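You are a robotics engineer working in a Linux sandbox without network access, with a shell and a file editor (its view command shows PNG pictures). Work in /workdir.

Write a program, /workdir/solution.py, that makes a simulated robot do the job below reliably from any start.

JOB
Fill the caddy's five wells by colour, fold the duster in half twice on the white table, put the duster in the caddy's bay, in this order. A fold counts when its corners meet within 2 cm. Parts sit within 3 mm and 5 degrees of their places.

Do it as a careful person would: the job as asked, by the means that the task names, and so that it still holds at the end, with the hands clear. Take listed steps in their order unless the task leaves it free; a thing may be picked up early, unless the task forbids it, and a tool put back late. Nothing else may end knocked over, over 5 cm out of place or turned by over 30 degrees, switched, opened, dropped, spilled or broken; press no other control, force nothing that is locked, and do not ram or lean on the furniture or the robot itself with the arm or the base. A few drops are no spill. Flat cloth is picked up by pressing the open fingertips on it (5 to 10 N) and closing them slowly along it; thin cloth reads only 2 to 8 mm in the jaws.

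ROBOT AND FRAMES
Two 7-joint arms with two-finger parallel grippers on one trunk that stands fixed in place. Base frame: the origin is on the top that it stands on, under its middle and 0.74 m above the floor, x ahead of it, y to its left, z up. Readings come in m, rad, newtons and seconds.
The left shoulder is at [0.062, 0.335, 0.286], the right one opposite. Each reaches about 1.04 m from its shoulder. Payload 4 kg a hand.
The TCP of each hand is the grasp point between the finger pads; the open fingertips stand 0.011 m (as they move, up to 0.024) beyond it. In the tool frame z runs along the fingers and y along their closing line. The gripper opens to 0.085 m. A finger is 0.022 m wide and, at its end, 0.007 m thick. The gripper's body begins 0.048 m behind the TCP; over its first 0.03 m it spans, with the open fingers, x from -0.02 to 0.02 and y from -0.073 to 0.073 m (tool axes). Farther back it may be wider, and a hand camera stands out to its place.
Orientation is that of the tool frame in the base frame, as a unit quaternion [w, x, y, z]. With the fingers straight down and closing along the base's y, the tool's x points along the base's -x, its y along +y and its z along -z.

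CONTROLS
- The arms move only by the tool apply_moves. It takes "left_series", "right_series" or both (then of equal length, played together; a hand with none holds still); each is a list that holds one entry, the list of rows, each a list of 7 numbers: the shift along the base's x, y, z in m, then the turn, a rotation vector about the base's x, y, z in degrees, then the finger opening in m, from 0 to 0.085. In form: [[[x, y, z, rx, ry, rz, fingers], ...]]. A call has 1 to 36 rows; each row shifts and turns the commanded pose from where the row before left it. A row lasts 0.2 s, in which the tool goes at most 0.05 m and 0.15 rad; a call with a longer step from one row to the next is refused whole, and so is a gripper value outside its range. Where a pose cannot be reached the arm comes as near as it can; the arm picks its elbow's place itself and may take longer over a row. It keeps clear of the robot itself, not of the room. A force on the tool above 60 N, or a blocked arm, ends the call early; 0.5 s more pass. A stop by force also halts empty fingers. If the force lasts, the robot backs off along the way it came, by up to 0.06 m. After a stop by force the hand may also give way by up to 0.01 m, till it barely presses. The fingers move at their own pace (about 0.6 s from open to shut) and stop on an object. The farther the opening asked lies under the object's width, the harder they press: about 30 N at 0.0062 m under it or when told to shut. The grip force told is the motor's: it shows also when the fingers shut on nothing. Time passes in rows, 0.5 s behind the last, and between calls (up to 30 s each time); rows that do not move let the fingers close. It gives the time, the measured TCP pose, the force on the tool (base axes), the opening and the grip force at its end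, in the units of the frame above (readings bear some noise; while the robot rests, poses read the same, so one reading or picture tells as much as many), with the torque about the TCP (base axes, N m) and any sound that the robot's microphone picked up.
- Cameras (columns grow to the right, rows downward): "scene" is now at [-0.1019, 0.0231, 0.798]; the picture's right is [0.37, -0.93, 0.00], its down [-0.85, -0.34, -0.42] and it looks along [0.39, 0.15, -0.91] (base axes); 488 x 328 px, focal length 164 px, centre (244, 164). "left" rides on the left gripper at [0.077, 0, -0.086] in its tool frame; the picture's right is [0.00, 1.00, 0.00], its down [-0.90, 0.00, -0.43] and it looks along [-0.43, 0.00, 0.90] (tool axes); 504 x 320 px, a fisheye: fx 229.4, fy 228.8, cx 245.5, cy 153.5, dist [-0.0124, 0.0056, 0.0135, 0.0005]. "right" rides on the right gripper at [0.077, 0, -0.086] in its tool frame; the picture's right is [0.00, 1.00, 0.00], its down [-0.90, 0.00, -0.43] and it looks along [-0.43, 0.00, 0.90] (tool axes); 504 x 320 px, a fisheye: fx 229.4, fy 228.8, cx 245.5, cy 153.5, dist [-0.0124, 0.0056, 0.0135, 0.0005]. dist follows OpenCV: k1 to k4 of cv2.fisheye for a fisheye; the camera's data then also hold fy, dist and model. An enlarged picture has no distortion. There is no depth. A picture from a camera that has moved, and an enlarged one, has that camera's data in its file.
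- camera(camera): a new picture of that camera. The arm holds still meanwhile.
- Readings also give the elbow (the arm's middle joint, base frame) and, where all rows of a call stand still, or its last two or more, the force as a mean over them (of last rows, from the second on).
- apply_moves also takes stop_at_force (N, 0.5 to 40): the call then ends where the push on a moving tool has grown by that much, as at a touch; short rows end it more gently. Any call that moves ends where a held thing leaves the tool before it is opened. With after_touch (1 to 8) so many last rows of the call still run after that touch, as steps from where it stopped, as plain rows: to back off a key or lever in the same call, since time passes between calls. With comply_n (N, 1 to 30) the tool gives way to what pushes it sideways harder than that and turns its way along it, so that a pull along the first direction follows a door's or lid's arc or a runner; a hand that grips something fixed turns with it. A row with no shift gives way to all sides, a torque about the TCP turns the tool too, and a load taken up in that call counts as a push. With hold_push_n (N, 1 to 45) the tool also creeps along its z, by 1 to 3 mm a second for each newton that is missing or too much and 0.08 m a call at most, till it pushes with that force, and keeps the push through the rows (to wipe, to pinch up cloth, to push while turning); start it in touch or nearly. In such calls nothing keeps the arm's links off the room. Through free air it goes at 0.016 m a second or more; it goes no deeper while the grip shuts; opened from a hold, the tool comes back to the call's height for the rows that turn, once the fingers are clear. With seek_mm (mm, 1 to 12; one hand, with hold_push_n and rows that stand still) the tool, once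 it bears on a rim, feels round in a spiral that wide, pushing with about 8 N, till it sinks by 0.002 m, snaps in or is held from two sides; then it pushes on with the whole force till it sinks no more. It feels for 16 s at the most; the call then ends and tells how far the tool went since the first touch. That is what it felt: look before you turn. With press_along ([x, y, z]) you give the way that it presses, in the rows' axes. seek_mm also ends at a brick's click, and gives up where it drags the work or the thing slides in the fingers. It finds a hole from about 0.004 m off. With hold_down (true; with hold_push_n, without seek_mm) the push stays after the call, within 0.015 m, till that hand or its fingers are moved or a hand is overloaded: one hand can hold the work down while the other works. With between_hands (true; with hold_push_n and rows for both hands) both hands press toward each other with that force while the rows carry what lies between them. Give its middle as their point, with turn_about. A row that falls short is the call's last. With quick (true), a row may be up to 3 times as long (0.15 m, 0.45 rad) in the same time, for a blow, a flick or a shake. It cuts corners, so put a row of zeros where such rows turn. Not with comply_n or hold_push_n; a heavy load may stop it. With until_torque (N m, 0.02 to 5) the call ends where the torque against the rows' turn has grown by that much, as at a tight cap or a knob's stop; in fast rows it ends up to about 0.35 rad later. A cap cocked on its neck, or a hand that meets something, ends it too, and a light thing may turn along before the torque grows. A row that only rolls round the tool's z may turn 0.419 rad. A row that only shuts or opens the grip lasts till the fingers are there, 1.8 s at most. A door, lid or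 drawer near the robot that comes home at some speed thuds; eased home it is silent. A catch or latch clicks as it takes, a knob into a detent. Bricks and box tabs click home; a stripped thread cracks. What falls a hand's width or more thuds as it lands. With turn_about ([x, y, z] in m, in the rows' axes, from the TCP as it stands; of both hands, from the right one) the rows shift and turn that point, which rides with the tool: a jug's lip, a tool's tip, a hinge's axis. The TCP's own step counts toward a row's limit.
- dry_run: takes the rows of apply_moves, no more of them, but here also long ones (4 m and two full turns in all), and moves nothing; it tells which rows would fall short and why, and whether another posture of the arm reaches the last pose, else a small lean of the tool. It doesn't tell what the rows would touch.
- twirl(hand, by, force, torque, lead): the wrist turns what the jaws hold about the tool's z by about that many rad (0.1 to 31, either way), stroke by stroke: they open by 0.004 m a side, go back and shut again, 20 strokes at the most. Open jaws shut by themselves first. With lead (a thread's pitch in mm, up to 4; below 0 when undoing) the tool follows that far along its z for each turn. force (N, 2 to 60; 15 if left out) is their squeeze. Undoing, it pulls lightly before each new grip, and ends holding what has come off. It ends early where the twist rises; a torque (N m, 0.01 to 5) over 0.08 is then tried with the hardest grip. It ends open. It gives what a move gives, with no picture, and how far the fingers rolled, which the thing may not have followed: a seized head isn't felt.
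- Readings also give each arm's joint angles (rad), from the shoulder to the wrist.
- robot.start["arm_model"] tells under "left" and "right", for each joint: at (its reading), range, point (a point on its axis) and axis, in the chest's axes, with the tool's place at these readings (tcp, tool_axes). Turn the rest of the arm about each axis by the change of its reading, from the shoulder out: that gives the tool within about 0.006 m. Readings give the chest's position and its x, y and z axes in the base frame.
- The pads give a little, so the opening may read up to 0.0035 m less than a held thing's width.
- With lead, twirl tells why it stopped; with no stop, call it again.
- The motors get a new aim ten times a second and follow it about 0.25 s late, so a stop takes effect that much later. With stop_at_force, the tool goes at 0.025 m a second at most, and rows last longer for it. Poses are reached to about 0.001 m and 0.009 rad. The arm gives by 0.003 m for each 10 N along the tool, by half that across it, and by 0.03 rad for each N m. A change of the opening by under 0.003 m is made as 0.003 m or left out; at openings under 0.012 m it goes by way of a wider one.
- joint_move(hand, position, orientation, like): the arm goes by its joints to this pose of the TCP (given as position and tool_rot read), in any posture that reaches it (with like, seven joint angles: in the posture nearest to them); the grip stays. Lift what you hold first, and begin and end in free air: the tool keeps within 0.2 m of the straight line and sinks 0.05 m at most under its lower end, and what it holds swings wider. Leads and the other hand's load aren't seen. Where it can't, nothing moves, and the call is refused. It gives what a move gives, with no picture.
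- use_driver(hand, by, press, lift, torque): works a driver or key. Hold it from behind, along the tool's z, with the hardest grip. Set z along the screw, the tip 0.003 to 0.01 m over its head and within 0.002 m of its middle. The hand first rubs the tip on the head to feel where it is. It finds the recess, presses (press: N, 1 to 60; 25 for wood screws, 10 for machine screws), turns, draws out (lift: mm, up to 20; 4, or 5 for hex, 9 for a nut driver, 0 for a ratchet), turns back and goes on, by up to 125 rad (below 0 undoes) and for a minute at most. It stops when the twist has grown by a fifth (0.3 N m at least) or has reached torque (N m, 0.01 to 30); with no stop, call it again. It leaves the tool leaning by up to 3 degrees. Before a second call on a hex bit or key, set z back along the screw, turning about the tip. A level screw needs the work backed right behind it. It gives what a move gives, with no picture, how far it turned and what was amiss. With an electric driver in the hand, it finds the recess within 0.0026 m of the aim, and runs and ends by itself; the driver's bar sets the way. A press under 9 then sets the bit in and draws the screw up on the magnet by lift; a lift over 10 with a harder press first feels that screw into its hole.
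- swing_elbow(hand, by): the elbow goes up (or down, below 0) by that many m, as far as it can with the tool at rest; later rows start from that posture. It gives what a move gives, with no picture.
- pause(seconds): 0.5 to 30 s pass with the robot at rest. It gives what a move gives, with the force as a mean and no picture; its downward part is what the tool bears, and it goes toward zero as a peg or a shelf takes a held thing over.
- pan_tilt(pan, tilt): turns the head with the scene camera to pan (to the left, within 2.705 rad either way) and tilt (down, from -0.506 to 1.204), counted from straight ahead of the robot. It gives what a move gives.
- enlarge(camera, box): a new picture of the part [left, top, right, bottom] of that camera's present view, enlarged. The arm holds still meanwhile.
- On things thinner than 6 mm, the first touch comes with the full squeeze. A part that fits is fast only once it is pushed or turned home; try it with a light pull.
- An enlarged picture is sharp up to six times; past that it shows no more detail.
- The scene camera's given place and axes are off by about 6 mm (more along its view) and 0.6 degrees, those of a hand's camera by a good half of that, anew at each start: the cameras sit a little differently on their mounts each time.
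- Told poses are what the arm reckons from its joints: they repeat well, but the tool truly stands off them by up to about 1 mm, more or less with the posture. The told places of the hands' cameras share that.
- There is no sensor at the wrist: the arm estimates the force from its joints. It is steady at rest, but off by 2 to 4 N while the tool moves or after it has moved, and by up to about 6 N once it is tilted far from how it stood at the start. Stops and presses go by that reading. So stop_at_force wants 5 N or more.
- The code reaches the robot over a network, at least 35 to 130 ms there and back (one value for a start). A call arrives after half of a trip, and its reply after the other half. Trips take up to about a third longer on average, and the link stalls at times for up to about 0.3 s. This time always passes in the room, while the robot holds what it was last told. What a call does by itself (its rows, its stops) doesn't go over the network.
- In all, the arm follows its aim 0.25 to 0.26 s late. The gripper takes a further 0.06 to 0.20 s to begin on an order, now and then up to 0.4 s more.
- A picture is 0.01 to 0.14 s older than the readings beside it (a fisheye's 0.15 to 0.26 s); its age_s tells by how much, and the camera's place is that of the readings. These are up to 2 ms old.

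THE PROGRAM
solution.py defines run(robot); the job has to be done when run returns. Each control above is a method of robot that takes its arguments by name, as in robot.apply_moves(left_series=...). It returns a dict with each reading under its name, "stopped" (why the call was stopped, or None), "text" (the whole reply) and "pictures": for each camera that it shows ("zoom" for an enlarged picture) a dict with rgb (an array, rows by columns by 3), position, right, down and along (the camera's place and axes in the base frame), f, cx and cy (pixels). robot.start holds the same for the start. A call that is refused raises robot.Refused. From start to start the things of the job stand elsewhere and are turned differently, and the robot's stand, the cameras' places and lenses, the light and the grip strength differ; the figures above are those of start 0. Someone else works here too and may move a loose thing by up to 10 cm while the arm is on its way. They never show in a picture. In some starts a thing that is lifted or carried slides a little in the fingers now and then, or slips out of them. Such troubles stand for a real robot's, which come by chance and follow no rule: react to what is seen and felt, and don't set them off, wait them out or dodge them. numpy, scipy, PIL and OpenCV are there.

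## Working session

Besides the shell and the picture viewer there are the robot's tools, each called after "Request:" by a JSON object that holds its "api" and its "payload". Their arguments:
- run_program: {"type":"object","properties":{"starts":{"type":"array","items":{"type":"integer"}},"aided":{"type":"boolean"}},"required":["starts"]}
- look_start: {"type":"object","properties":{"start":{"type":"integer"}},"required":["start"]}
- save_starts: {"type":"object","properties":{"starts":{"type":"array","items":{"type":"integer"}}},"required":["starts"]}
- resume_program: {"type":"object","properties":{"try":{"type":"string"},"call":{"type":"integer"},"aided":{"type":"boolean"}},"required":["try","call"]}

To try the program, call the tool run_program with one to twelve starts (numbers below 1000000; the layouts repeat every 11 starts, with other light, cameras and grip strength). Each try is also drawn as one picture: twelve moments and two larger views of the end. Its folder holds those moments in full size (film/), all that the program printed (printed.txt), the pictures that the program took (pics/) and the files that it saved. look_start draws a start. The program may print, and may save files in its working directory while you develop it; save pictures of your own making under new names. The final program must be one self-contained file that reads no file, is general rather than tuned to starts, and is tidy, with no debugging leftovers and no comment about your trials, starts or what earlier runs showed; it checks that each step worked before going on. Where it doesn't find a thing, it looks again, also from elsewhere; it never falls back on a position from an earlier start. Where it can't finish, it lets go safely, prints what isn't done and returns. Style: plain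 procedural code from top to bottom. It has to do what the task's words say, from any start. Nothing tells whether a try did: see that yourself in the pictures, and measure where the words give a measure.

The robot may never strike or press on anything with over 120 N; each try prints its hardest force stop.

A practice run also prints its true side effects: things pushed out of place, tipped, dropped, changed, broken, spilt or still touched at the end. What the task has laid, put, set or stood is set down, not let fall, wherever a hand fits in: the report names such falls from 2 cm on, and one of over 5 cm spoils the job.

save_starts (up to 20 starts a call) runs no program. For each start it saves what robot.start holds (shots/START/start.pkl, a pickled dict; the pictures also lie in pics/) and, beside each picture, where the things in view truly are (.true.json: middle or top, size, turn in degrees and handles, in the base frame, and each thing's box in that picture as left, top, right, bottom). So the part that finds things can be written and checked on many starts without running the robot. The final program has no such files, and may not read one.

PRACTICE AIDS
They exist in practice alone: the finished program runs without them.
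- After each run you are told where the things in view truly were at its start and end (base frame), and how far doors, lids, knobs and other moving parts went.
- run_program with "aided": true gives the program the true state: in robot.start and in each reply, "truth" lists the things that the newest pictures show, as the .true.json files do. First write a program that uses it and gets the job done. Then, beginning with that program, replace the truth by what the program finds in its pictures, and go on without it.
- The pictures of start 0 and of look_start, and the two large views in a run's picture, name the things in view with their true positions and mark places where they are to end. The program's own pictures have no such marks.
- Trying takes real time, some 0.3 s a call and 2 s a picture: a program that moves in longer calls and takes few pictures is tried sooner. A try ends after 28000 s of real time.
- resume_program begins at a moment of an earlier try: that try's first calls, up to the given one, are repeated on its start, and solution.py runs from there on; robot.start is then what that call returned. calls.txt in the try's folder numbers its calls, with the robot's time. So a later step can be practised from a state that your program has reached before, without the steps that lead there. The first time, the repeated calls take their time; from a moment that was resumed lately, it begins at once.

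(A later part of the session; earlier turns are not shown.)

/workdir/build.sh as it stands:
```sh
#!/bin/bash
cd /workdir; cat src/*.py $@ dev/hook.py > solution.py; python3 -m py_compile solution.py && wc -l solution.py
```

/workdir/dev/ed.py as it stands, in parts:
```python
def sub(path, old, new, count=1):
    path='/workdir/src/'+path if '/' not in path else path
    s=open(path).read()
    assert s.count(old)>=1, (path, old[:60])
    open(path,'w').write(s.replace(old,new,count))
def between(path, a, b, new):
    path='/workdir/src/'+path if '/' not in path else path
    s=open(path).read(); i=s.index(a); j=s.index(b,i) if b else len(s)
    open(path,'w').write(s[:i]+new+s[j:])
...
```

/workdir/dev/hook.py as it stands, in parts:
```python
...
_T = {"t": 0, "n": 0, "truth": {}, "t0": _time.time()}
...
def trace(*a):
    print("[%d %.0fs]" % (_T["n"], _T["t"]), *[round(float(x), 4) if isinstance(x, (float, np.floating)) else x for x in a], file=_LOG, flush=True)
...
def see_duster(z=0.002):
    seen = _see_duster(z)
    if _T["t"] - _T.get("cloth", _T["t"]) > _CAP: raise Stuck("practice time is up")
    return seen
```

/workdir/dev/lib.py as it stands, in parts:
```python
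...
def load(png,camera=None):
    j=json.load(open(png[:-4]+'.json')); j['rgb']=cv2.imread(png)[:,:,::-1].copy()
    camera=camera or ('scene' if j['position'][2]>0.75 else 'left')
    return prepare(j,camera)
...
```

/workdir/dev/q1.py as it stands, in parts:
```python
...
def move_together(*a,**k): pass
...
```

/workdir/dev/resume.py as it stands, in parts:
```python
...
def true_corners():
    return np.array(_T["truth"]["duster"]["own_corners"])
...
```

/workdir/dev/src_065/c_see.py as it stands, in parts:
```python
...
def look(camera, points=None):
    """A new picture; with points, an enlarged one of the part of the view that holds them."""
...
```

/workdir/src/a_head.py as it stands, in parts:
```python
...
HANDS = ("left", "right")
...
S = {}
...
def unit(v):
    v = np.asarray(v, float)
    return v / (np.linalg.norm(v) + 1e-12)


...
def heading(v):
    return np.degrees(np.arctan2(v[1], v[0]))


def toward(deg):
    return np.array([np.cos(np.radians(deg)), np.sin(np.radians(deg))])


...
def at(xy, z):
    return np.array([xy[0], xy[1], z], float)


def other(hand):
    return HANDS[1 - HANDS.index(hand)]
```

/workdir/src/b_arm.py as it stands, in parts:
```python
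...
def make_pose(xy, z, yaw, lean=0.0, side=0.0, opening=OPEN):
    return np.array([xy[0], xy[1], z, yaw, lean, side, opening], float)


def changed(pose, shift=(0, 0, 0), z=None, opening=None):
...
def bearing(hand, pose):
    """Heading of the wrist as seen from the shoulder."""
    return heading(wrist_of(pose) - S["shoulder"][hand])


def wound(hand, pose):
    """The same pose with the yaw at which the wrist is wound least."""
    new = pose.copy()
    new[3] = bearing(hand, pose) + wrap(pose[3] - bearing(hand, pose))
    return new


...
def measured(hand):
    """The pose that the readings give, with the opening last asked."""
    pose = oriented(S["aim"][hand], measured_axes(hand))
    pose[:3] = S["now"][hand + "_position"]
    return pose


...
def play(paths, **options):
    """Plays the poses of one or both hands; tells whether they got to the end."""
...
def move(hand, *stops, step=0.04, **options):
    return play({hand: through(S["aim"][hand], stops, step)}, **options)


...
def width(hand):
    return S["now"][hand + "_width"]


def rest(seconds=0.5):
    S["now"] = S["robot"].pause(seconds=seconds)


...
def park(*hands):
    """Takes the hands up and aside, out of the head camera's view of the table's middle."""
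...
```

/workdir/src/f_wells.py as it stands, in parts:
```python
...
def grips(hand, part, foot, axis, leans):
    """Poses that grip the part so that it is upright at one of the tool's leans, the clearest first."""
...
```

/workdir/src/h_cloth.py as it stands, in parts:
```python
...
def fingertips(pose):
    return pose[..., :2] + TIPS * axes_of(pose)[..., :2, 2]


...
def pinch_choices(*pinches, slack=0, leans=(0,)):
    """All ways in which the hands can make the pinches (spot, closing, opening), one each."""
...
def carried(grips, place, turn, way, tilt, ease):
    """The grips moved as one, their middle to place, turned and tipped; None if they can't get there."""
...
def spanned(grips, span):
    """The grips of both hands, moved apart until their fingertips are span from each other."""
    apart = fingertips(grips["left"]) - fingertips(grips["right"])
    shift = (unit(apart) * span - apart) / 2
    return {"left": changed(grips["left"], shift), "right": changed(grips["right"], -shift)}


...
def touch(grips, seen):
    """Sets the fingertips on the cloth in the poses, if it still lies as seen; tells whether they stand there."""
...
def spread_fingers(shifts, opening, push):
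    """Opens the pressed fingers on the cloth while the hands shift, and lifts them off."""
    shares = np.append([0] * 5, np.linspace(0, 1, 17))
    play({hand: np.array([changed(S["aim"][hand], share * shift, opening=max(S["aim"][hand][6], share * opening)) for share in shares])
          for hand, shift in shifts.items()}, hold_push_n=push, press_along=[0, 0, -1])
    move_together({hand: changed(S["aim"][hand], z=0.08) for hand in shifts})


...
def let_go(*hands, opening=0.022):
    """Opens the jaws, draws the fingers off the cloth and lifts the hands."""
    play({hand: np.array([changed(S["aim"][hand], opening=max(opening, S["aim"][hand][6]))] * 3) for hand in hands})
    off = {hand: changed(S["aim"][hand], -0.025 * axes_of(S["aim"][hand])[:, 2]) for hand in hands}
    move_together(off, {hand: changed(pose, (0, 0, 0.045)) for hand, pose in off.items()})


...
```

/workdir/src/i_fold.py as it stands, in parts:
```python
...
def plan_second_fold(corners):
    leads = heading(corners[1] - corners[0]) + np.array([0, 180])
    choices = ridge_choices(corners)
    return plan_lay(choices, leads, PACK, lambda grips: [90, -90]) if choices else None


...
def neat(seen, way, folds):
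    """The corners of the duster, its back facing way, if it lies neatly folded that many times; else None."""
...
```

View /workdir/pics/m.png

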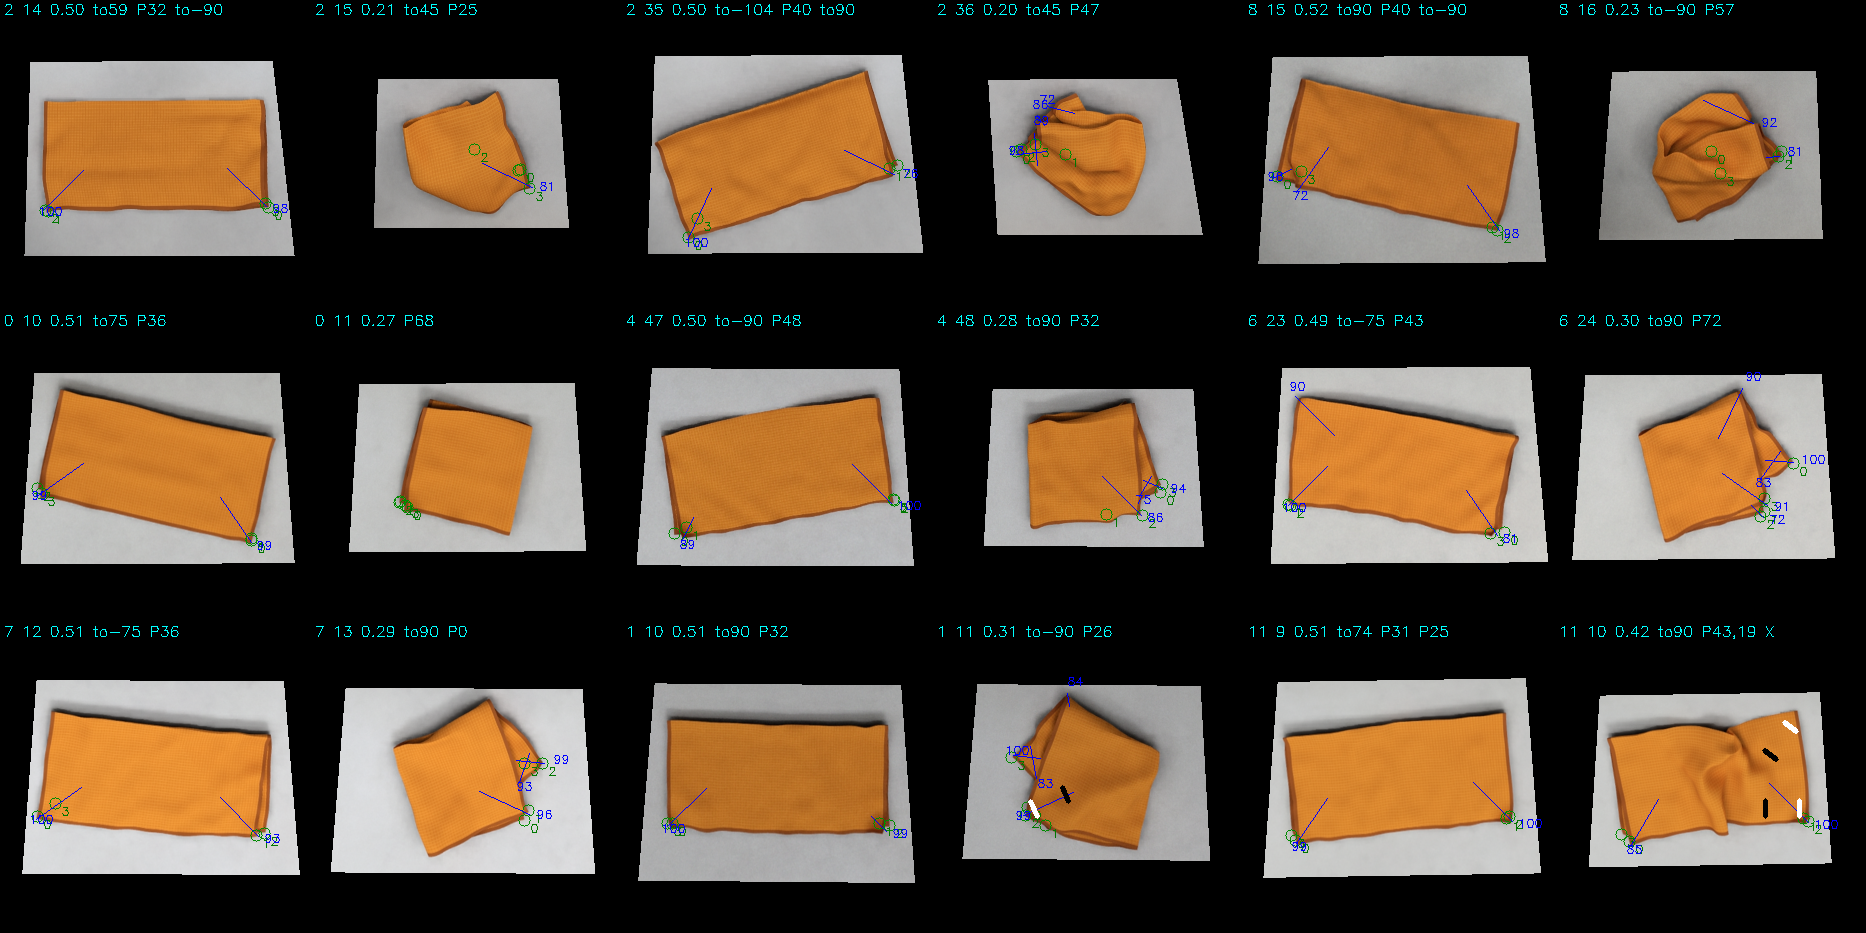

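```bash
cd /workdir; cat dev/ed.py; cat dev/mont.py; sed -n 405,415p runs/067_start1/calls.txt; ls runs/067_start1/at*; sed -n 1,161p src/c_see.py | grep -n "^def " ; sed -n '/^def look/,/^def [a-z_]*(/p;/^def view/,/^$/p' src/c_see.py
```

```text
def sub(path, old, new, count=1):
    path='/workdir/src/'+path if '/' not in path else path
    s=open(path).read()
    assert s.count(old)>=1, (path, old[:60])
    open(path,'w').write(s.replace(old,new,count))
def between(path, a, b, new):
    path='/workdir/src/'+path if '/' not in path else path
    s=open(path).read(); i=s.index(a); j=s.index(b,i) if b else len(s)
    open(path,'w').write(s[:i]+new+s[j:])
B,G,H,I,F,Z='b_arm.py','g_duster.py','h_cloth.py','i_fold.py','f_wells.py','z_run.py'
import sys,cv2,numpy as np,glob
def mont(files,out,cols=3,scale=1.0):
    ims=[cv2.imread(f) for f in files]
    ims=[cv2.resize(i,None,fx=scale,fy=scale,interpolation=cv2.INTER_AREA if scale<1 else cv2.INTER_CUBIC) for i in ims]
    H=max(i.shape[0] for i in ims);W=max(i.shape[1] for i in ims)
    cols=min(cols,len(ims))
    rows=(len(ims)+cols-1)//cols
    m=np.zeros((rows*H,cols*W,3),np.uint8)
    for k,(i,f) in enumerate(zip(ims,files)):
        r,c=divmod(k,cols);m[r*H:r*H+i.shape[0],c*W:c*W+i.shape[1]]=i
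        cv2.putText(m,f.split('/')[-1][:-4],(c*W+3,r*H+14),0,0.45,(0,255,255),1)
    cv2.imwrite(out,m)
if __name__=='__main__':
    mont(sys.argv[3:],'/workdir/pics/m.png',int(sys.argv[1]),float(sys.argv[2]))
405 668.2 s apply_moves
406 669.8 s apply_moves
407 669.9 s dry_run
408 674.8 s apply_moves
409 674.9 s enlarge
410 675.0 s enlarge
411 675.8 s dry_run
412 683.4 s apply_moves
413 683.5 s enlarge
414 684.5 s apply_moves
415 686.3 s apply_moves
runs/067_start1/at189.pkl
runs/067_start1/at211.pkl
runs/067_start1/at233.pkl
runs/067_start1/at260.pkl
runs/067_start1/at288.pkl
runs/067_start1/at314.pkl
runs/067_start1/at341.pkl
runs/067_start1/at365.pkl
runs/067_start1/at387.pkl
runs/067_start1/at410.pkl
runs/067_start1/at450.pkl
runs/067_start1/at472.pkl
runs/067_start1/at496.pkl
runs/067_start1/at520.pkl
runs/067_start1/at548.pkl
runs/067_start1/at570.pkl
7:def camera_pose(pic):
14:def bend(pic, theta):
20:def project(pic, points):
32:def rays(pic, pixels):
45:def on_level(pic, pixels, z):
51:def sample(image, pixels, outside=0.0):
55:def prepare(pic, camera):
70:def colour_map(pic, colour):
81:def look(camera, points=None):
99:def around(xy, reach, low=0.0, high=0.0):
105:def from_above(pic, image, places, z=0.0, outside=0.0):
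111:def square(middle, reach, cell):
116:def climb(score, start, steps):
125:def calibrate(camera, sightings):
146:def view(hand, target, distance, slant, turns):
def look(camera, points=None):
    """A new picture; with points, an enlarged one of the part of the view that holds them."""
    if points is None:
        return prepare(S["robot"].camera(camera=camera)["pictures"][camera], camera)
    lens = S["lens"][camera]
    place, axes = camera_pose(lens)
    if camera != "scene":
        turn = measured_axes(camera) @ lens["tool"].T
        place, axes = S["now"][camera + "_position"] + turn @ (place - lens["tcp"]), axes @ turn.T
    pixels = project(dict(lens, pose=(place, axes)), np.reshape(points, (-1, 3)))
    size = np.array(lens["rgb"].shape[1::-1])
    low, high = np.clip(pixels.min(0), 0, size - 40), np.clip(pixels.max(0), 40, size)
    middle, half = (low + high) / 2, np.maximum(high - low, 40) / 2
    box = np.concatenate([np.maximum(middle - half, 0), np.minimum(middle + half, size)])
    reply = S["robot"].enlarge(camera=camera, box=[int(round(edge)) for edge in box])
    return prepare(reply["pictures"]["zoom"], camera)


def around(xy, reach, low=0.0, high=0.0):
def view(hand, target, distance, slant, turns):
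    """Brings the hand's camera to look at target, slant off the vertical, from the first turn that fits."""
    outward = heading(np.asarray(target[:2]) - S["shoulder"][hand][:2])
    for turn in turns:
        pose = make_pose((0, 0), 0, outward + turn, slant - 18.0)
        eye = target + distance * at(toward(pose[3]) * np.sin(np.radians(slant)), np.cos(np.radians(slant)))
        pose[:3] = eye - axes_of(pose) @ [0.077, 0, -0.086]
        pose = wound(hand, pose)
        if fits(hand, pose, obstacles(), gap=0.02):
            park(other(hand))
            if travel(hand, pose):
                rest()
                return True
    return False
```

```bash
cd /workdir; cat > dev/c2.py <<'E'

def brief(tag, camera="scene"):
    pic = look(camera, [[x, y, 0] for x in (0.1, 0.5) for y in (-0.25, 0.25)] if camera == "scene" else None)
    _T["k"] = _T.get("k", 0) + 1
    cv2.imwrite("s%02d_%s.png" % (_T["k"], tag), pic["rgb"][:, :, ::-1])
    c = np.array(_T["truth"]["duster"]["own_corners"]); d = np.linalg.norm(c[:, None] - c, axis=2)
    trace("shot", _T["k"], tag, (c * 1000).round().astype(int).tolist(), np.sort(d[np.triu_indices(4, 1)] * 1000).round().astype(int).tolist(), [width(h) for h in HANDS])
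def close_on(grips, push, steps=7):
    shares = [1, 1, *np.linspace(1, 0.25, steps), 0]
    play({hand: np.array([changed(S["aim"][hand], opening=pose[6] * share) for share in shares]) for hand, pose in grips.items()}, hold_push_n=push, press_along=[0, 0, -1])
    rest()
    trace("pinched", [(hand, round(float(measured(hand)[2]), 4), width(hand)) for hand in grips])
def experiment():
    import json
    P = json.load(open("/workdir/dev/P.json")); trace(P)
    S["heap"] = np.zeros((0, 4))
    seen = see_duster(0.005)
    corners = neat(seen, toward(P.get("way", 180)), 1)
    plan = plan_second_fold(corners)
    A = next(iter(plan["grips"])); B = other(A)
    middle = (corners[0] + corners[1]) / 2; far = (corners[2] + corners[3]) / 2
    out = unit(middle - far)
    pa = wound(A, make_pose(middle - 0.0055 * out, 0.027, heading(out), 10, opening=P["wa"]))
    pb = wound(B, make_pose(far, 0.027, heading(-out), 7, opening=P["wb"]))
    pb = changed(pb, far + P["inset"] * out - fingertips(pb))
    touch({A: pa, B: pb}, None)
    if P["mode"] == "both":
        close_on({A: pa, B: pb}, P["push"])
    elif P["mode"] == "seed":
        close_on({A: pa}, 7)
        move(A, changed(S["aim"][A], z=P["seed"]), step=0.01)
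        brief("seeded", B)
        close_on({B: pb}, P["push"])
    brief("pinched", B)
    up = {A: changed(S["aim"][A], z=0.08), B: changed(S["aim"][B], z=0.08 - (P["wb"] - P["wa"]) / 2)}
    move_together(up, step=0.01); rest()
    brief("up", B); brief("up")
    if width(B) < 0.003: return
    move_together(*plan["stops"][:2], step=0.025); rest()
    brief("hang", B)
    for stop in plan["stops"][2:]:
        move_together(stop, step=0.018); brief("lay")
    let_go(*HANDS); brief("free")
    park(*HANDS)
    see_duster(0.008)
E
echo '{"mode":"both","wa":0.06,"wb":0.06,"inset":0.017,"push":18}' > dev/P.json; echo 067_start1/at410.pkl > dev/states.txt; ./build.sh dev/resume.py dev/c2.py
```

```text
2493 solution.py
```

Request:
{"api": "resume_program", "payload": {"try": "067_start1", "call": 410, "aided": true}}

```text
start 1: the program ran to its end; ended at 734 s after 41 calls; force stops 0; side effects: none; picture: runs/068_start1/film.png
truly, at the start (base frame, m): glue stick middle [0.164, -0.013, 0.046], turned -62.0 degrees; oil bottle middle [0.273, -0.199, 0.044], turned -73.0 degrees; nozzle tube middle [0.386, 0.027, 0.031], turned 91.0 degrees; paste bottle middle [0.239, -0.145, 0.035], turned 139.0 degrees; grease pot middle [0.345, -0.156, 0.025], turned 98.0 degrees; duster middle [0.313, 0.157, 0.023], its own corners [[0.365, 0.163, 0.001], [0.3, 0.26, 0.001], [0.365, 0.179, 0.041], [0.243, 0.056, 0.001]], 20% lying open; white table top [0.14, 0.2, 0.0], turned -90.0 degrees; caddy's bay top [0.322, 0.525, 0.004], turned -90.0 degrees; care caddy middle [0.29, 0.525, 0.011], turned 90.0 degrees
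truly, at the end (base frame, m): grease pot middle [0.189, 0.613, 0.029], turned -113.0 degrees; duster middle [0.317, 0.005, 0.007], its own corners [[0.384, -0.067, 0.018], [0.357, -0.033, 0.001], [0.379, -0.085, 0.001], [0.366, -0.083, 0.003]], 26% lying open; white table top [0.14, 0.2, 0.0], turned -90.0 degrees; caddy's bay top [0.325, 0.528, 0.004], turned -91.0 degrees; care caddy middle [0.293, 0.528, 0.011], turned 89.0 degrees
```

```bash
cd /workdir; cut -c1-220 runs/068_start1/log.txt; python3 dev/mont.py 4 0.9 runs/068_start1/s*.png
```

```text
[410 675s] restored /workdir/runs/067_start1/at410.pkl
[410 675s] {'mode': 'both', 'wa': 0.06, 'wb': 0.06, 'inset': 0.017, 'push': 18}
[412 675s] TRUE 1 seen [[383, -148, 16], [382, 145, 24], [386, 160, 2], [382, -155, 1]] 0.51 dist [17, 27, 293, 301, 308, 315]
[412 675s] neat 1 [0.3103 0.1544 0.3119 0.1483] 0.502
[412 675s] plan 0.0301 2.0774 [0. 1.] [0.318  0.0725] {'right': array([179.9836,  10.    ,   0.    ]), 'left': array([-0.0164,  7.    ,  0.    ])}
[420 696s] STOP apply_moves stopped in row 8 (right hand): the held thing left the tool; the commanded pose is now the measured one
[421 697s] pinched [('right', 0.0266, 0.0224), ('left', 0.0272, 0.0205)]
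[422 697s] shot 2 pinched [[383, -131, 17], [392, 119, 25], [402, 133, 2], [384, -139, 1]] [18, 29, 250, 259, 265, 273] [0.0205, 0.0224]
[425 700s] shot 3 up [[386, -97, 16], [389, 94, 23], [394, 111, 2], [386, -107, 1]] [18, 27, 191, 202, 209, 218] [0.0067, 0.007]
[426 700s] shot 4 up [[386, -97, 16], [389, 94, 23], [394, 111, 2], [386, -107, 1]] [18, 27, 191, 202, 209, 218] [0.0067, 0.007]
[429 704s] shot 5 hang [[374, -199, 50], [369, -139, 42], [371, -167, 22], [358, -185, 30]] [24, 29, 34, 43, 49, 61] [0.0038, 0.007]
[431 705s] shot 6 lay [[374, -188, 25], [369, -129, 17], [373, -151, 1], [358, -176, 5]] [27, 28, 29, 44, 50, 60] [0.0038, 0.007]
[433 707s] shot 7 lay [[372, -154, 9], [361, -86, 1], [372, -150, 1], [355, -157, 1]] [9, 18, 19, 65, 69, 71] [0.0035, 0.007]
[435 708s] shot 8 lay [[374, -144, 15], [354, -82, 1], [373, -147, 1], [357, -153, 1]] [14, 17, 24, 67, 68, 71] [0.0035, 0.007]
[437 710s] shot 9 lay [[380, -125, 15], [355, -74, 1], [376, -132, 1], [361, -136, 2]] [16, 16, 26, 58, 62, 62] [0.0035, 0.007]
[439 711s] shot 10 lay [[382, -104, 18], [356, -66, 1], [376, -120, 1], [364, -118, 2]] [12, 24, 28, 49, 53, 58] [0.0035, 0.0067]
[441 712s] shot 11 lay [[384, -67, 18], [357, -33, 1], [379, -85, 1], [367, -83, 3]] [12, 25, 28, 47, 51, 56] [0.0035, 0.0067]
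[444 716s] shot 12 free [[384, -67, 18], [357, -33, 1], [379, -85, 1], [366, -83, 3]] [13, 25, 28, 47, 51, 56] [0.0218, 0.0221]
[444 716s] hard to park left [  0.3875   0.0847   0.0947  -3.5153   6.3969 -45.3226   0.022 ]
[447 723s] hard to park right [  0.2472   0.0952   0.1123 188.5425   5.6092  45.2389   0.022 ]
[448 726s] NOTE ['right hand out of reach, approached as far as the arm can: row 5 (row 5: joint 6 at its end (1 is at the shoulder); short by 0.034 m and 0.0 rad)']
[451 734s] TRUE 13 seen [[384, -67, 18], [357, -33, 1], [379, -85, 1], [366, -83, 3]] 0.26 dist [13, 25, 28, 47, 51, 56]
[451 734s] END wall 755.7273 cpu 2.3948
```

View /workdir/pics/m.png

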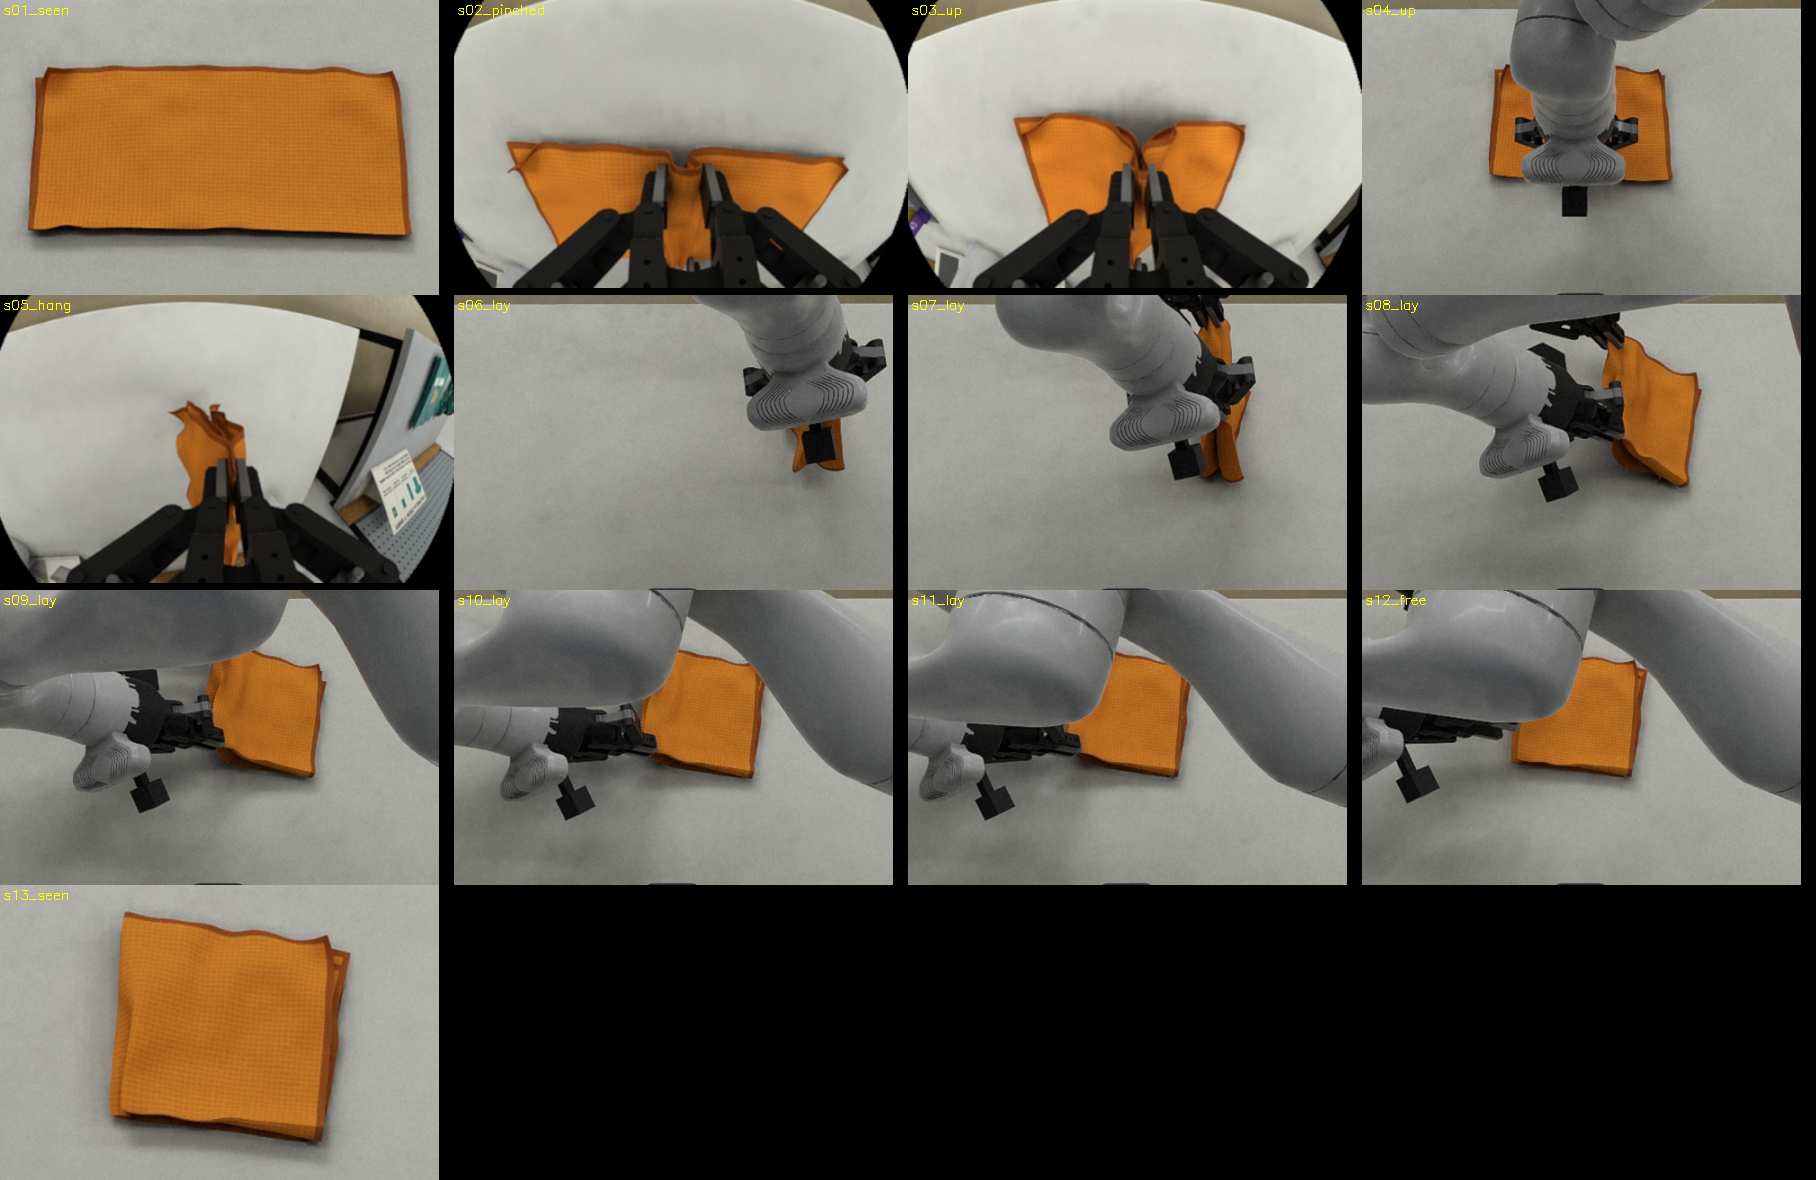

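```bash
cd /workdir; for r in 067_start1 067_start11 065_start0 065_start2 065_start8 065_start6 065_start7 065_start4; do echo == $r; grep "TRUE\|round\|sites\|below\|pinched" runs/$r/log.txt | awk '/TRUE/{p=0; for(i=1;i<=NF;i++) if($i=="dist"){v=$(i-1)}; if (v>0.87 || (v>0.485 && v<0.525 && prev>0.87) || (v>0.485 && v<0.525 && strip)) {p=1; strip=(v<0.6)} else strip=0; prev=v} p' | cut -c1-190; done
```

```text
== 067_start1
[314 493s] TRUE 6 seen [[200, -91, 1], [446, -126, 22], [465, 167, 1], [150, 163, 2]] 0.95 dist [249, 259, 294, 315, 370, 414]
[314 493s] round 0 0.9633 ['rough', 'flat', 'flat']
[314 493s] sites [([0.432, 0.137], 223, 45, True, 3), ([0.183, 0.135], -43, 45, True, -2)] 0.203 0 (0,)
[324 513s] pinched [('left', 0.0253, 0.0), ('right', 0.0255, 0.0029)]
[341 542s] TRUE 7 seen [[200, -91, 1], [446, -122, 22], [460, 158, 1], [147, 165, 2]] 0.94 dist [249, 261, 281, 313, 360, 415]
[341 542s] round 0 0.9551 ['rough', 'flat', 'flat']
[341 542s] sites [([0.419, 0.147], 172, 0, True, 11), ([0.183, 0.135], -44, 45, True, 2)] 0.1925 0 (0,)
[349 558s] pinched [('left', 0.0255, 0.0026), ('right', 0.0255, 0.0029)]
[365 592s] TRUE 8 seen [[443, -155, 16], [431, 141, 17], [146, 140, 2], [140, -146, 1]] 0.94 dist [285, 286, 296, 304, 409, 419]
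[365 592s] round 0 0.9652 ['flat', 'flat', 'rough', 'flat']
[387 630s] TRUE 9 seen [[457, -137, 17], [464, 154, 22], [168, 174, 2], [157, -132, 1]] 0.97 dist [291, 297, 300, 306, 420, 425]
[387 630s] round 0 1.0039 ['flat', 'flat', 'flat', 'flat']
[395 650s] pinched [('right', 0.0257, 0.0048), ('left', 0.0254, 0.0026)]
[410 675s] TRUE 10 seen [[383, -148, 16], [382, 145, 24], [386, 160, 2], [382, -155, 1]] 0.51 dist [17, 27, 293, 301, 308, 315]
[410 675s] round 1 0.5021 ['flat', 'flat']
[417 691s] pinched [('right', 0.0269, 0.0032)]
== 067_start11
[288 446s] TRUE 5 seen [[408, -138, 4], [384, 155, 22], [95, 131, 3], [104, -121, 1]] 0.93 dist [252, 291, 295, 304, 394, 413]
[288 446s] round 0 0.9412 ['hidden', 'flat', 'rough', 'flat']
[288 446s] sites [([0.156, -0.124], -11, 0, False, 16), ([0.374, -0.105], -220, 45, True, 0)] 0.1765 0 (0,)
[296 465s] pinched [('right', 0.0268, 0.0056), ('left', 0.0251, 0.0)]
[311 489s] TRUE 6 seen [[392, -131, 4], [385, 152, 22], [93, 141, 4], [127, -137, 11]] 0.9 dist [265, 280, 284, 293, 388, 404]
[311 489s] round 0 0.9135 ['rough', 'flat', 'rough', 'flat']
[336 534s] TRUE 7 seen [[406, -127, 6], [358, 173, 17], [75, 128, 4], [109, -168, 11]] 0.94 dist [287, 298, 300, 304, 418, 422]
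[336 534s] round 0 0.9586 ['flat', 'flat', 'flat', 'flat']
[344 555s] pinched [('right', 0.0268, 0.0025), ('left', 0.0265, 0.0025)]
[359 582s] TRUE 8 seen [[336, -154, 17], [338, 148, 20], [336, 151, 1], [332, -158, 1]] 0.51 dist [17, 19, 302, 305, 307, 309]
[359 582s] round 1 0.5039 ['rough', 'flat']
[380 617s] TRUE 9 seen [[379, -175, 13], [347, 125, 20], [344, 128, 1], [372, -181, 1]] 0.51 dist [15, 19, 302, 305, 308, 310]
[380 617s] round 1 0.504 ['flat', 'flat']
[387 634s] pinched [('right', 0.0268, 0.0031)]
[394 663s] pinched [('left', 0.0255, 0.0025)]
== 065_start0
[431 625s] TRUE 6 seen [[400, 151, 7], [107, 114, 1], [112, -174, 4], [397, -138, 18]] 0.97 dist [288, 288, 289, 295, 385, 434]
[431 625s] below 2
[463 686s] TRUE 7 seen [[385, 148, 7], [83, 120, 4], [106, -183, 4], [384, -140, 18]] 0.98 dist [282, 288, 303, 304, 398, 433]
[463 686s] below 2
[474 716s] pinched [('right', np.float64(0.0267), 0.0024), ('left', np.float64(0.026), 0.0044)]
[491 746s] TRUE 8 seen [[340, 157, 9], [333, 153, 1], [333, -157, 1], [319, -132, 20]] 0.51 dist [11, 34, 286, 290, 310, 314]
[523 814s] TRUE 9 seen [[326, 152, 9], [323, 151, 1], [321, -164, 1], [325, -157, 16]] 0.51 dist [9, 17, 308, 309, 315, 316]
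[539 837s] TRUE 10 seen [[368, 134, 9], [364, 134, 1], [294, -169, 1], [300, -163, 15]] 0.51 dist [9, 16, 304, 305, 311, 312]
[547 854s] pinched [('right', np.float64(0.0269), 0.0036)]
== 065_start2
[557 898s] TRUE 11 seen [[139, 244, 5], [137, -50, 9], [427, -65, 10], [425, 237, 3]] 0.92 dist [286, 290, 294, 302, 407, 422]
[557 898s] below 2
[585 955s] TRUE 12 seen [[111, 213, 10], [125, -89, 8], [427, -77, 10], [407, 228, 3]] 0.96 dist [296, 302, 302, 306, 424, 429]
[585 955s] below 2
[596 983s] pinched [('right', np.float64(0.0256), 0.0025), ('left', np.float64(0.0268), 0.0025)]
[613 1017s] TRUE 13 seen [[397, 257, 1], [415, -53, 1], [416, -52, 11], [381, 253, 9]] 0.5 dist [10, 18, 307, 308, 310, 311]
[645 1093s] TRUE 14 seen [[412, 254, 1], [417, -59, 1], [415, -62, 8], [406, 249, 8]] 0.5 dist [8, 10, 308, 311, 313, 316]
[654 1114s] pinched [('right', np.float64(0.0264), 0.0032)]
[884 1626s] TRUE 29 seen [[404, 277, 13], [160, 182, 8], [216, -87, 18], [446, 8, 1]] 0.89 dist [249, 262, 273, 275, 335, 410]
[895 1658s] pinched [('left', np.float64(0.0279), 0.0047), ('right', np.float64(0.0258), 0.0021)]
[912 1700s] TRUE 30 seen [[394, 285, 12], [148, 177, 8], [223, -92, 10], [471, -1, 11]] 0.9 dist [264, 269, 279, 296, 369, 414]
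[923 1729s] pinched [('left', np.float64(0.0256), 0.0011), ('right', np.float64(0.0255), 0.0029)]
[940 1766s] TRUE 31 seen [[326, 291, 7], [105, 150, 1], [157, -103, 15], [420, 16, 12]] 0.92 dist [259, 262, 289, 291, 342, 429]
[940 1766s] below 2
[962 1818s] TRUE 32 seen [[361, 274, 11], [109, 141, 1], [192, -126, 12], [464, -6, 12]] 0.96 dist [280, 285, 297, 298, 384, 434]
[962 1818s] below 2
[973 1851s] TRUE 33 seen [[361, 274, 11], [109, 141, 1], [192, -126, 12], [464, -6, 12]] 0.96 dist [280, 285, 297, 298, 384, 434]
[973 1851s] below 2
[985 1882s] pinched [('right', np.float64(0.0256), 0.0025), ('left', np.float64(0.0259), 0.0025)]
[1002 1917s] TRUE 34 seen [[464, -13, 19], [307, 240, 24], [305, 263, 1], [442, -4, 1]] 0.5 dist [30, 33, 280, 298, 300, 319]
[1034 1981s] TRUE 35 seen [[451, -49, 8], [353, 236, 20], [349, 248, 1], [425, -37, 1]] 0.5 dist [23, 29, 283, 295, 302, 314]
[1042 2007s] pinched [('left', np.float64(0.027), 0.004)]
== 065_start8
[411 676s] TRUE 9 seen [[556, -132, 2], [303, -150, 5], [250, 117, 1], [540, 139, 30]] 0.91 dist [254, 272, 273, 292, 375, 395]
[411 676s] below 2
[422 714s] pinched [('right', np.float64(0.0259), 0.0023), ('left', np.float64(0.0261), 0.0021)]
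[439 747s] TRUE 10 seen [[504, -116, 16], [502, -92, 6], [204, -5, 1], [276, 10, 1]] 0.5 dist [26, 74, 248, 261, 310, 320]
[450 770s] pinched [('right', np.float64(0.0267), 0.0021), ('left', np.float64(0.0263), 0.0017)]
[467 804s] TRUE 11 seen [[239, 167, 1], [534, 145, 1], [540, -146, 1], [282, -98, 12]] 0.94 dist [263, 269, 291, 296, 350, 434]
[467 804s] below 2
[489 844s] TRUE 12 seen [[234, 177, 1], [550, 163, 2], [547, -136, 1], [288, -93, 12]] 0.97 dist [263, 276, 299, 316, 366, 443]
[489 844s] below 2
[501 878s] TRUE 13 seen [[234, 177, 1], [550, 163, 2], [547, -136, 1], [288, -93, 12]] 0.97 dist [263, 276, 299, 316, 366, 443]
[501 878s] below 2
[512 908s] pinched [('left', np.float64(0.0256), 0.0023), ('right', np.float64(0.0256), 0.0023)]
[529 942s] TRUE 14 seen [[365, -173, 9], [445, 134, 1], [449, 136, 2], [347, -108, 18]] 0.5 dist [5, 68, 262, 265, 317, 320]
[561 1003s] TRUE 15 seen [[370, -164, 11], [443, 142, 1], [447, 149, 2], [364, -129, 22]] 0.52 dist [8, 37, 283, 291, 315, 322]
[569 1024s] pinched [('right', np.float64(0.0265), 0.004)]
== 065_start6
[600 1041s] TRUE 20 seen [[114, 143, 8], [144, -156, 20], [447, -146, 1], [406, 148, 13]] 0.97 dist [292, 297, 301, 304, 401, 441]
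[600 1041s] below 2
[632 1108s] TRUE 21 seen [[96, 126, 5], [124, -167, 19], [426, -164, 1], [394, 138, 13]] 0.97 dist [295, 298, 303, 304, 407, 439]
[632 1108s] below 2
[643 1135s] pinched [('right', np.float64(0.0264), 0.0024), ('left', np.float64(0.0265), 0.006)]
[660 1166s] TRUE 22 seen [[337, 161, 1], [340, -153, 1], [338, -160, 5], [329, 143, 15]] 0.51 dist [8, 24, 297, 303, 314, 321]
[692 1232s] TRUE 23 seen [[380, 166, 1], [340, -140, 1], [342, -137, 4], [381, 147, 15]] 0.49 dist [5, 24, 287, 290, 305, 309]
[700 1249s] pinched [('left', np.float64(0.0275), 0.0043)]
== 065_start7
[546 826s] TRUE 10 seen [[120, -130, 7], [344, -102, 1], [454, 148, 7], [167, 157, 1]] 0.9 dist [226, 273, 287, 291, 314, 435]
[546 826s] below 2
[557 852s] pinched [('left', np.float64(0.0259), 0.0036), ('right', np.float64(0.0255), 0.0028)]
[574 882s] TRUE 11 seen [[303, -168, 6], [360, 128, 4], [364, 150, 1], [288, -140, 4]] 0.51 dist [23, 32, 278, 300, 301, 324]
[606 944s] TRUE 12 seen [[327, -153, 6], [353, 158, 5], [351, 170, 1], [308, -128, 3]] 0.51 dist [13, 32, 290, 301, 312, 324]
[614 961s] pinched [('left', np.float64(0.0267), 0.0036)]
[839 1467s] TRUE 26 seen [[416, 162, 16], [116, 143, 3], [163, -129, 5], [390, -115, 1]] 0.91 dist [227, 276, 279, 301, 376, 386]
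[849 1489s] TRUE 27 seen [[416, 162, 16], [116, 143, 3], [163, -129, 5], [390, -115, 1]] 0.91 dist [227, 276, 279, 301, 376, 386]
[860 1518s] pinched [('right', np.float64(0.0253), 0.0), ('left', np.float64(0.0262), 0.0044)]
[871 1539s] TRUE 28 seen [[407, 176, 13], [122, 138, 1], [161, -128, 2], [390, -108, 1]] 0.91 dist [230, 269, 285, 288, 364, 391]
[879 1553s] pinched [('right', np.float64(0.0261), 0.0024)]
== 065_start4
[547 993s] TRUE 23 seen [[159, 144, 1], [420, 145, 6], [494, -112, 4], [272, -110, 1]] 0.88 dist [222, 261, 267, 278, 295, 422]
[547 993s] below 1
[570 1031s] TRUE 24 seen [[154, 142, 1], [421, 149, 6], [495, -111, 3], [271, -110, 1]] 0.88 dist [224, 267, 270, 278, 299, 425]
[581 1058s] pinched [('left', np.float64(0.0268), 0.0024), ('right', np.float64(0.0263), 0.0024)]
[930 1812s] TRUE 44 seen [[162, 146, 1], [171, -128, 7], [443, -167, 9], [442, 138, 19]] 0.93 dist [274, 275, 281, 305, 380, 421]
[930 1812s] below 2
[941 1831s] TRUE 45 seen [[162, 146, 1], [171, -128, 7], [443, -167, 9], [442, 138, 19]] 0.93 dist [274, 275, 281, 305, 380, 421]
[941 1831s] below 2
[952 1856s] pinched [('left', np.float64(0.0256), 0.004), ('right', np.float64(0.0258), 0.0036)]
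[969 1886s] TRUE 46 seen [[385, -154, 13], [364, -127, 21], [383, 155, 6], [379, 155, 1]] 0.5 dist [6, 35, 283, 283, 309, 309]
[1001 1940s] TRUE 47 seen [[411, -147, 6], [402, -131, 24], [364, 165, 8], [363, 164, 1]] 0.5 dist [7, 26, 298, 299, 315, 316]
[1009 1956s] pinched [('left', np.float64(0.0273), 0.0048)]
```

```bash
cd /workdir; python3 - <<'E'
exec(open('dev/ed.py').read())
f='/workdir/dev/c2.py'
sub(f,'''    rest()
    trace("pinched",''','''    if any(S["aim"][hand][6] > 0 for hand in grips) or S["now"]["stopped"]:
        play({hand: np.array([changed(S["aim"][hand], opening=o) for o in (min(width(hand), 0.015), 0)]) for hand in grips}, hold_push_n=push, press_along=[0, 0, -1])
    rest()
    trace("pinched",''')
between(f,'    brief("pinched", B)',None,'''    up = {A: changed(S["aim"][A], z=0.08), B: changed(S["aim"][B], z=0.08 - (P["wb"] - P["wa"]) / 2)}
    move_together(up, step=0.01); rest()
    brief("up", B)
    if width(B) < 0.003: return
    grips = spanned(up, np.linalg.norm(fingertips(up[A]) - fingertips(up[B])) + P.get("span", 0))
    way = plan["way"] * P.get("sign", 1); end = at(np.array([0.31, 0.0]) + 0.075 * way, 0)
    stop = lambda back, z, tilt: carried(grips, end + at(back * way, z), 0, way, tilt, 0)
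    move_together(carried(grips, at((up[A][:2] + up[B][:2]) / 2, 0.195), 0, way, 0, 0), stop(*P["from"]), step=0.025); rest(1.0)
    brief("hang", B)
    if "quick" in P:
        stops = [stop(*s) for s in P["quick"]]
        play({h: np.array([s[h] for s in stops]) for h in HANDS}, quick=True); brief("quick")
    for s in P["stops"]:
        move_together(stop(*s), step=P.get("step", 0.018)); brief("lay")
    let_go(*HANDS); brief("free")
    move_together(stop(-0.1, 0.2, 10), step=0.04)
    park(*HANDS)
    see_duster(0.008)
''')
E
echo '{"mode":"both","wa":0.05,"wb":0.05,"inset":0.017,"push":14,"from":[-0.25,0.19,20],"quick":[[-0.18,0.15,25],[-0.11,0.105,35],[-0.07,0.07,40],[-0.05,0.055,42],[-0.035,0.043,45]],"stops":[[0,0.041,45]]}' > dev/P.json; ./build.sh dev/resume.py dev/c2.py
```

```text
2501 solution.py
```

Request:
{"api": "resume_program", "payload": {"try": "067_start1", "call": 410, "aided": true}}

```text
start 1: the program ran to its end; ended at 731 s after 31 calls; force stops 0; side effects: none; picture: runs/069_start1/film.png
truly, at the start (base frame, m): glue stick middle [0.164, -0.013, 0.046], turned -62.0 degrees; oil bottle middle [0.273, -0.199, 0.044], turned -73.0 degrees; nozzle tube middle [0.386, 0.027, 0.031], turned 91.0 degrees; paste bottle middle [0.239, -0.145, 0.035], turned 139.0 degrees; grease pot middle [0.345, -0.156, 0.025], turned 98.0 degrees; duster middle [0.313, 0.157, 0.023], its own corners [[0.365, 0.163, 0.001], [0.3, 0.26, 0.001], [0.365, 0.179, 0.041], [0.243, 0.056, 0.001]], 20% lying open; white table top [0.14, 0.2, 0.0], turned -90.0 degrees; caddy's bay top [0.322, 0.525, 0.004], turned -90.0 degrees; care caddy middle [0.29, 0.525, 0.011], turned 90.0 degrees
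truly, at the end (base frame, m): duster middle [0.317, -0.002, 0.007], its own corners [[0.385, -0.07, 0.019], [0.365, -0.03, 0.001], [0.385, -0.082, 0.001], [0.382, -0.085, 0.001]], 26% lying open; white table top [0.14, 0.2, 0.0], turned -90.0 degrees; caddy's bay top [0.325, 0.528, 0.004], turned -91.0 degrees; care caddy middle [0.293, 0.528, 0.011], turned 89.0 degrees
```

```bash
cd /workdir; cut -c1-200 runs/069_start1/log.txt | tail -n +5
```

```text
[412 675s] plan 0.0301 2.0955 [0. 1.] [0.318  0.0725] {'right': array([179.9796,  10.    ,   0.    ]), 'left': array([-0.0204,  7.    ,  0.    ])}
[421 702s] pinched [('right', 0.0263, 0.0032), ('left', 0.0272, 0.0064)]
[424 704s] shot 2 up [[387, -107, 17], [390, 100, 24], [394, 119, 2], [386, -120, 1]] [21, 29, 207, 221, 227, 239] [0.0048, 0.0032]
[427 709s] shot 3 hang [[375, -206, 34], [380, -158, 38], [381, -186, 14], [374, -191, 17]] [9, 23, 29, 37, 40, 48] [0.0048, 0.0032]
[429 712s] shot 4 quick [[384, -105, 19], [366, -62, 1], [386, -116, 1], [382, -120, 1]] [6, 21, 24, 50, 58, 60] [0.0045, 0.0032]
[431 713s] shot 5 lay [[384, -70, 20], [365, -30, 1], [385, -82, 1], [382, -85, 1]] [4, 22, 24, 48, 56, 58] [0.0045, 0.0032]
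[434 716s] shot 6 free [[385, -70, 19], [365, -30, 1], [385, -82, 1], [382, -85, 1]] [4, 22, 24, 48, 56, 58] [0.0224, 0.0221]
[441 731s] TRUE 7 seen [[385, -70, 19], [365, -30, 1], [385, -82, 1], [382, -85, 1]] 0.26 dist [4, 22, 24, 48, 56, 58]
[441 731s] END wall 91.7668 cpu 2.003
```

```bash
cd /workdir; cat > dev/c3.py <<'E'
def experiment():
    import json
    P = json.load(open("/workdir/dev/P.json")); trace(P)
    S["heap"] = np.zeros((0, 4))
    for rnd in P["rounds"]:
        c = true_corners() if "duster" in _T["truth"] else None
        if c is None: brief("start"); c = true_corners()
        specs = []
        for k, (outer, opening) in zip(P["ks"], rnd["pinch"]):
            inward = toward(P["inward"][k]); tip = c[k, :2] - inward * (0.018 - np.sqrt(max(0.018 ** 2 - min(c[k, 2], 0.018) ** 2, 0))) * 0.7
            specs.append((tip + (outer + opening / 2) * inward, heading(inward), opening))
        grips = min(pinch_choices(*specs, slack=0), key=lambda g: sum(abs(p[3] - bearing(h, p)) + 300 * abs(p[1] - S["shoulder"][h][1]) for h, p in g.items()))
        touch(grips, None)
        ins = {h: toward(s[1]) for h, s in zip(grips, specs)}
        shares = [1, 1, *np.linspace(1, rnd.get("to", 0.0), 6)]
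        play({h: np.array([changed(S["aim"][h], ins[h] * p[6] / 2 * (1 - s), opening=p[6] * s) for s in shares]) for h, p in grips.items()}, hold_push_n=rnd["push"], press_along=[0, 0, -1])
        rest(); trace([(h, width(h)) for h in grips]); brief("pinched", list(grips)[0]); brief("pinched", list(grips)[1])
        if rnd.get("lift"):
            move_together({h: changed(S["aim"][h], z=rnd["lift"]) for h in grips}, step=0.01); rest(); brief("lifted", list(grips)[0]); brief("lifted", list(grips)[1])
            move_together({h: changed(S["aim"][h], z=0.032) for h in grips}, step=0.01)
        spread_fingers({h: -ins[h] * rnd["open"] / 2 for h in grips}, rnd["open"], rnd.get("push2", 7))
        rest(); brief("after", list(grips)[0]); brief("after", list(grips)[1])
E
echo '{"ks":[0,1],"inward":[135,-135],"rounds":[{"pinch":[[0.019,0.042],[0.004,0.032]],"push":6,"open":0.055},{"pinch":[[0.004,0.032],[0.019,0.042]],"push":6,"open":0.055}]}' > dev/P.json; ./build.sh dev/resume.py dev/c2.py dev/c3.py
```

```text
2523 solution.py
```

Request:
{"api": "resume_program", "payload": {"try": "067_start1", "call": 410, "aided": true}}

```text
start 1: the program ran to its end; ended at 712 s after 28 calls; force stops 0; side effects: none; picture: runs/070_start1/film.png
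truly, at the start (base frame, m): glue stick middle [0.164, -0.013, 0.046], turned -62.0 degrees; oil bottle middle [0.273, -0.199, 0.044], turned -73.0 degrees; nozzle tube middle [0.386, 0.027, 0.031], turned 91.0 degrees; paste bottle middle [0.239, -0.145, 0.035], turned 139.0 degrees; grease pot middle [0.345, -0.156, 0.025], turned 98.0 degrees; duster middle [0.313, 0.157, 0.023], its own corners [[0.365, 0.163, 0.001], [0.3, 0.26, 0.001], [0.365, 0.179, 0.041], [0.243, 0.056, 0.001]], 20% lying open; white table top [0.14, 0.2, 0.0], turned -90.0 degrees; caddy's bay top [0.322, 0.525, 0.004], turned -90.0 degrees; care caddy middle [0.29, 0.525, 0.011], turned 90.0 degrees
truly, at the end (base frame, m): grease pot middle [0.189, 0.613, 0.029], turned -113.0 degrees; duster middle [0.315, -0.002, 0.003], its own corners [[0.385, -0.15, 0.011], [0.392, 0.151, 0.008], [0.383, 0.157, 0.002], [0.382, -0.153, 0.001]], 49% lying open; white table top [0.14, 0.2, 0.0], turned -90.0 degrees; care caddy middle [0.293, 0.528, 0.011], turned 89.0 degrees
```

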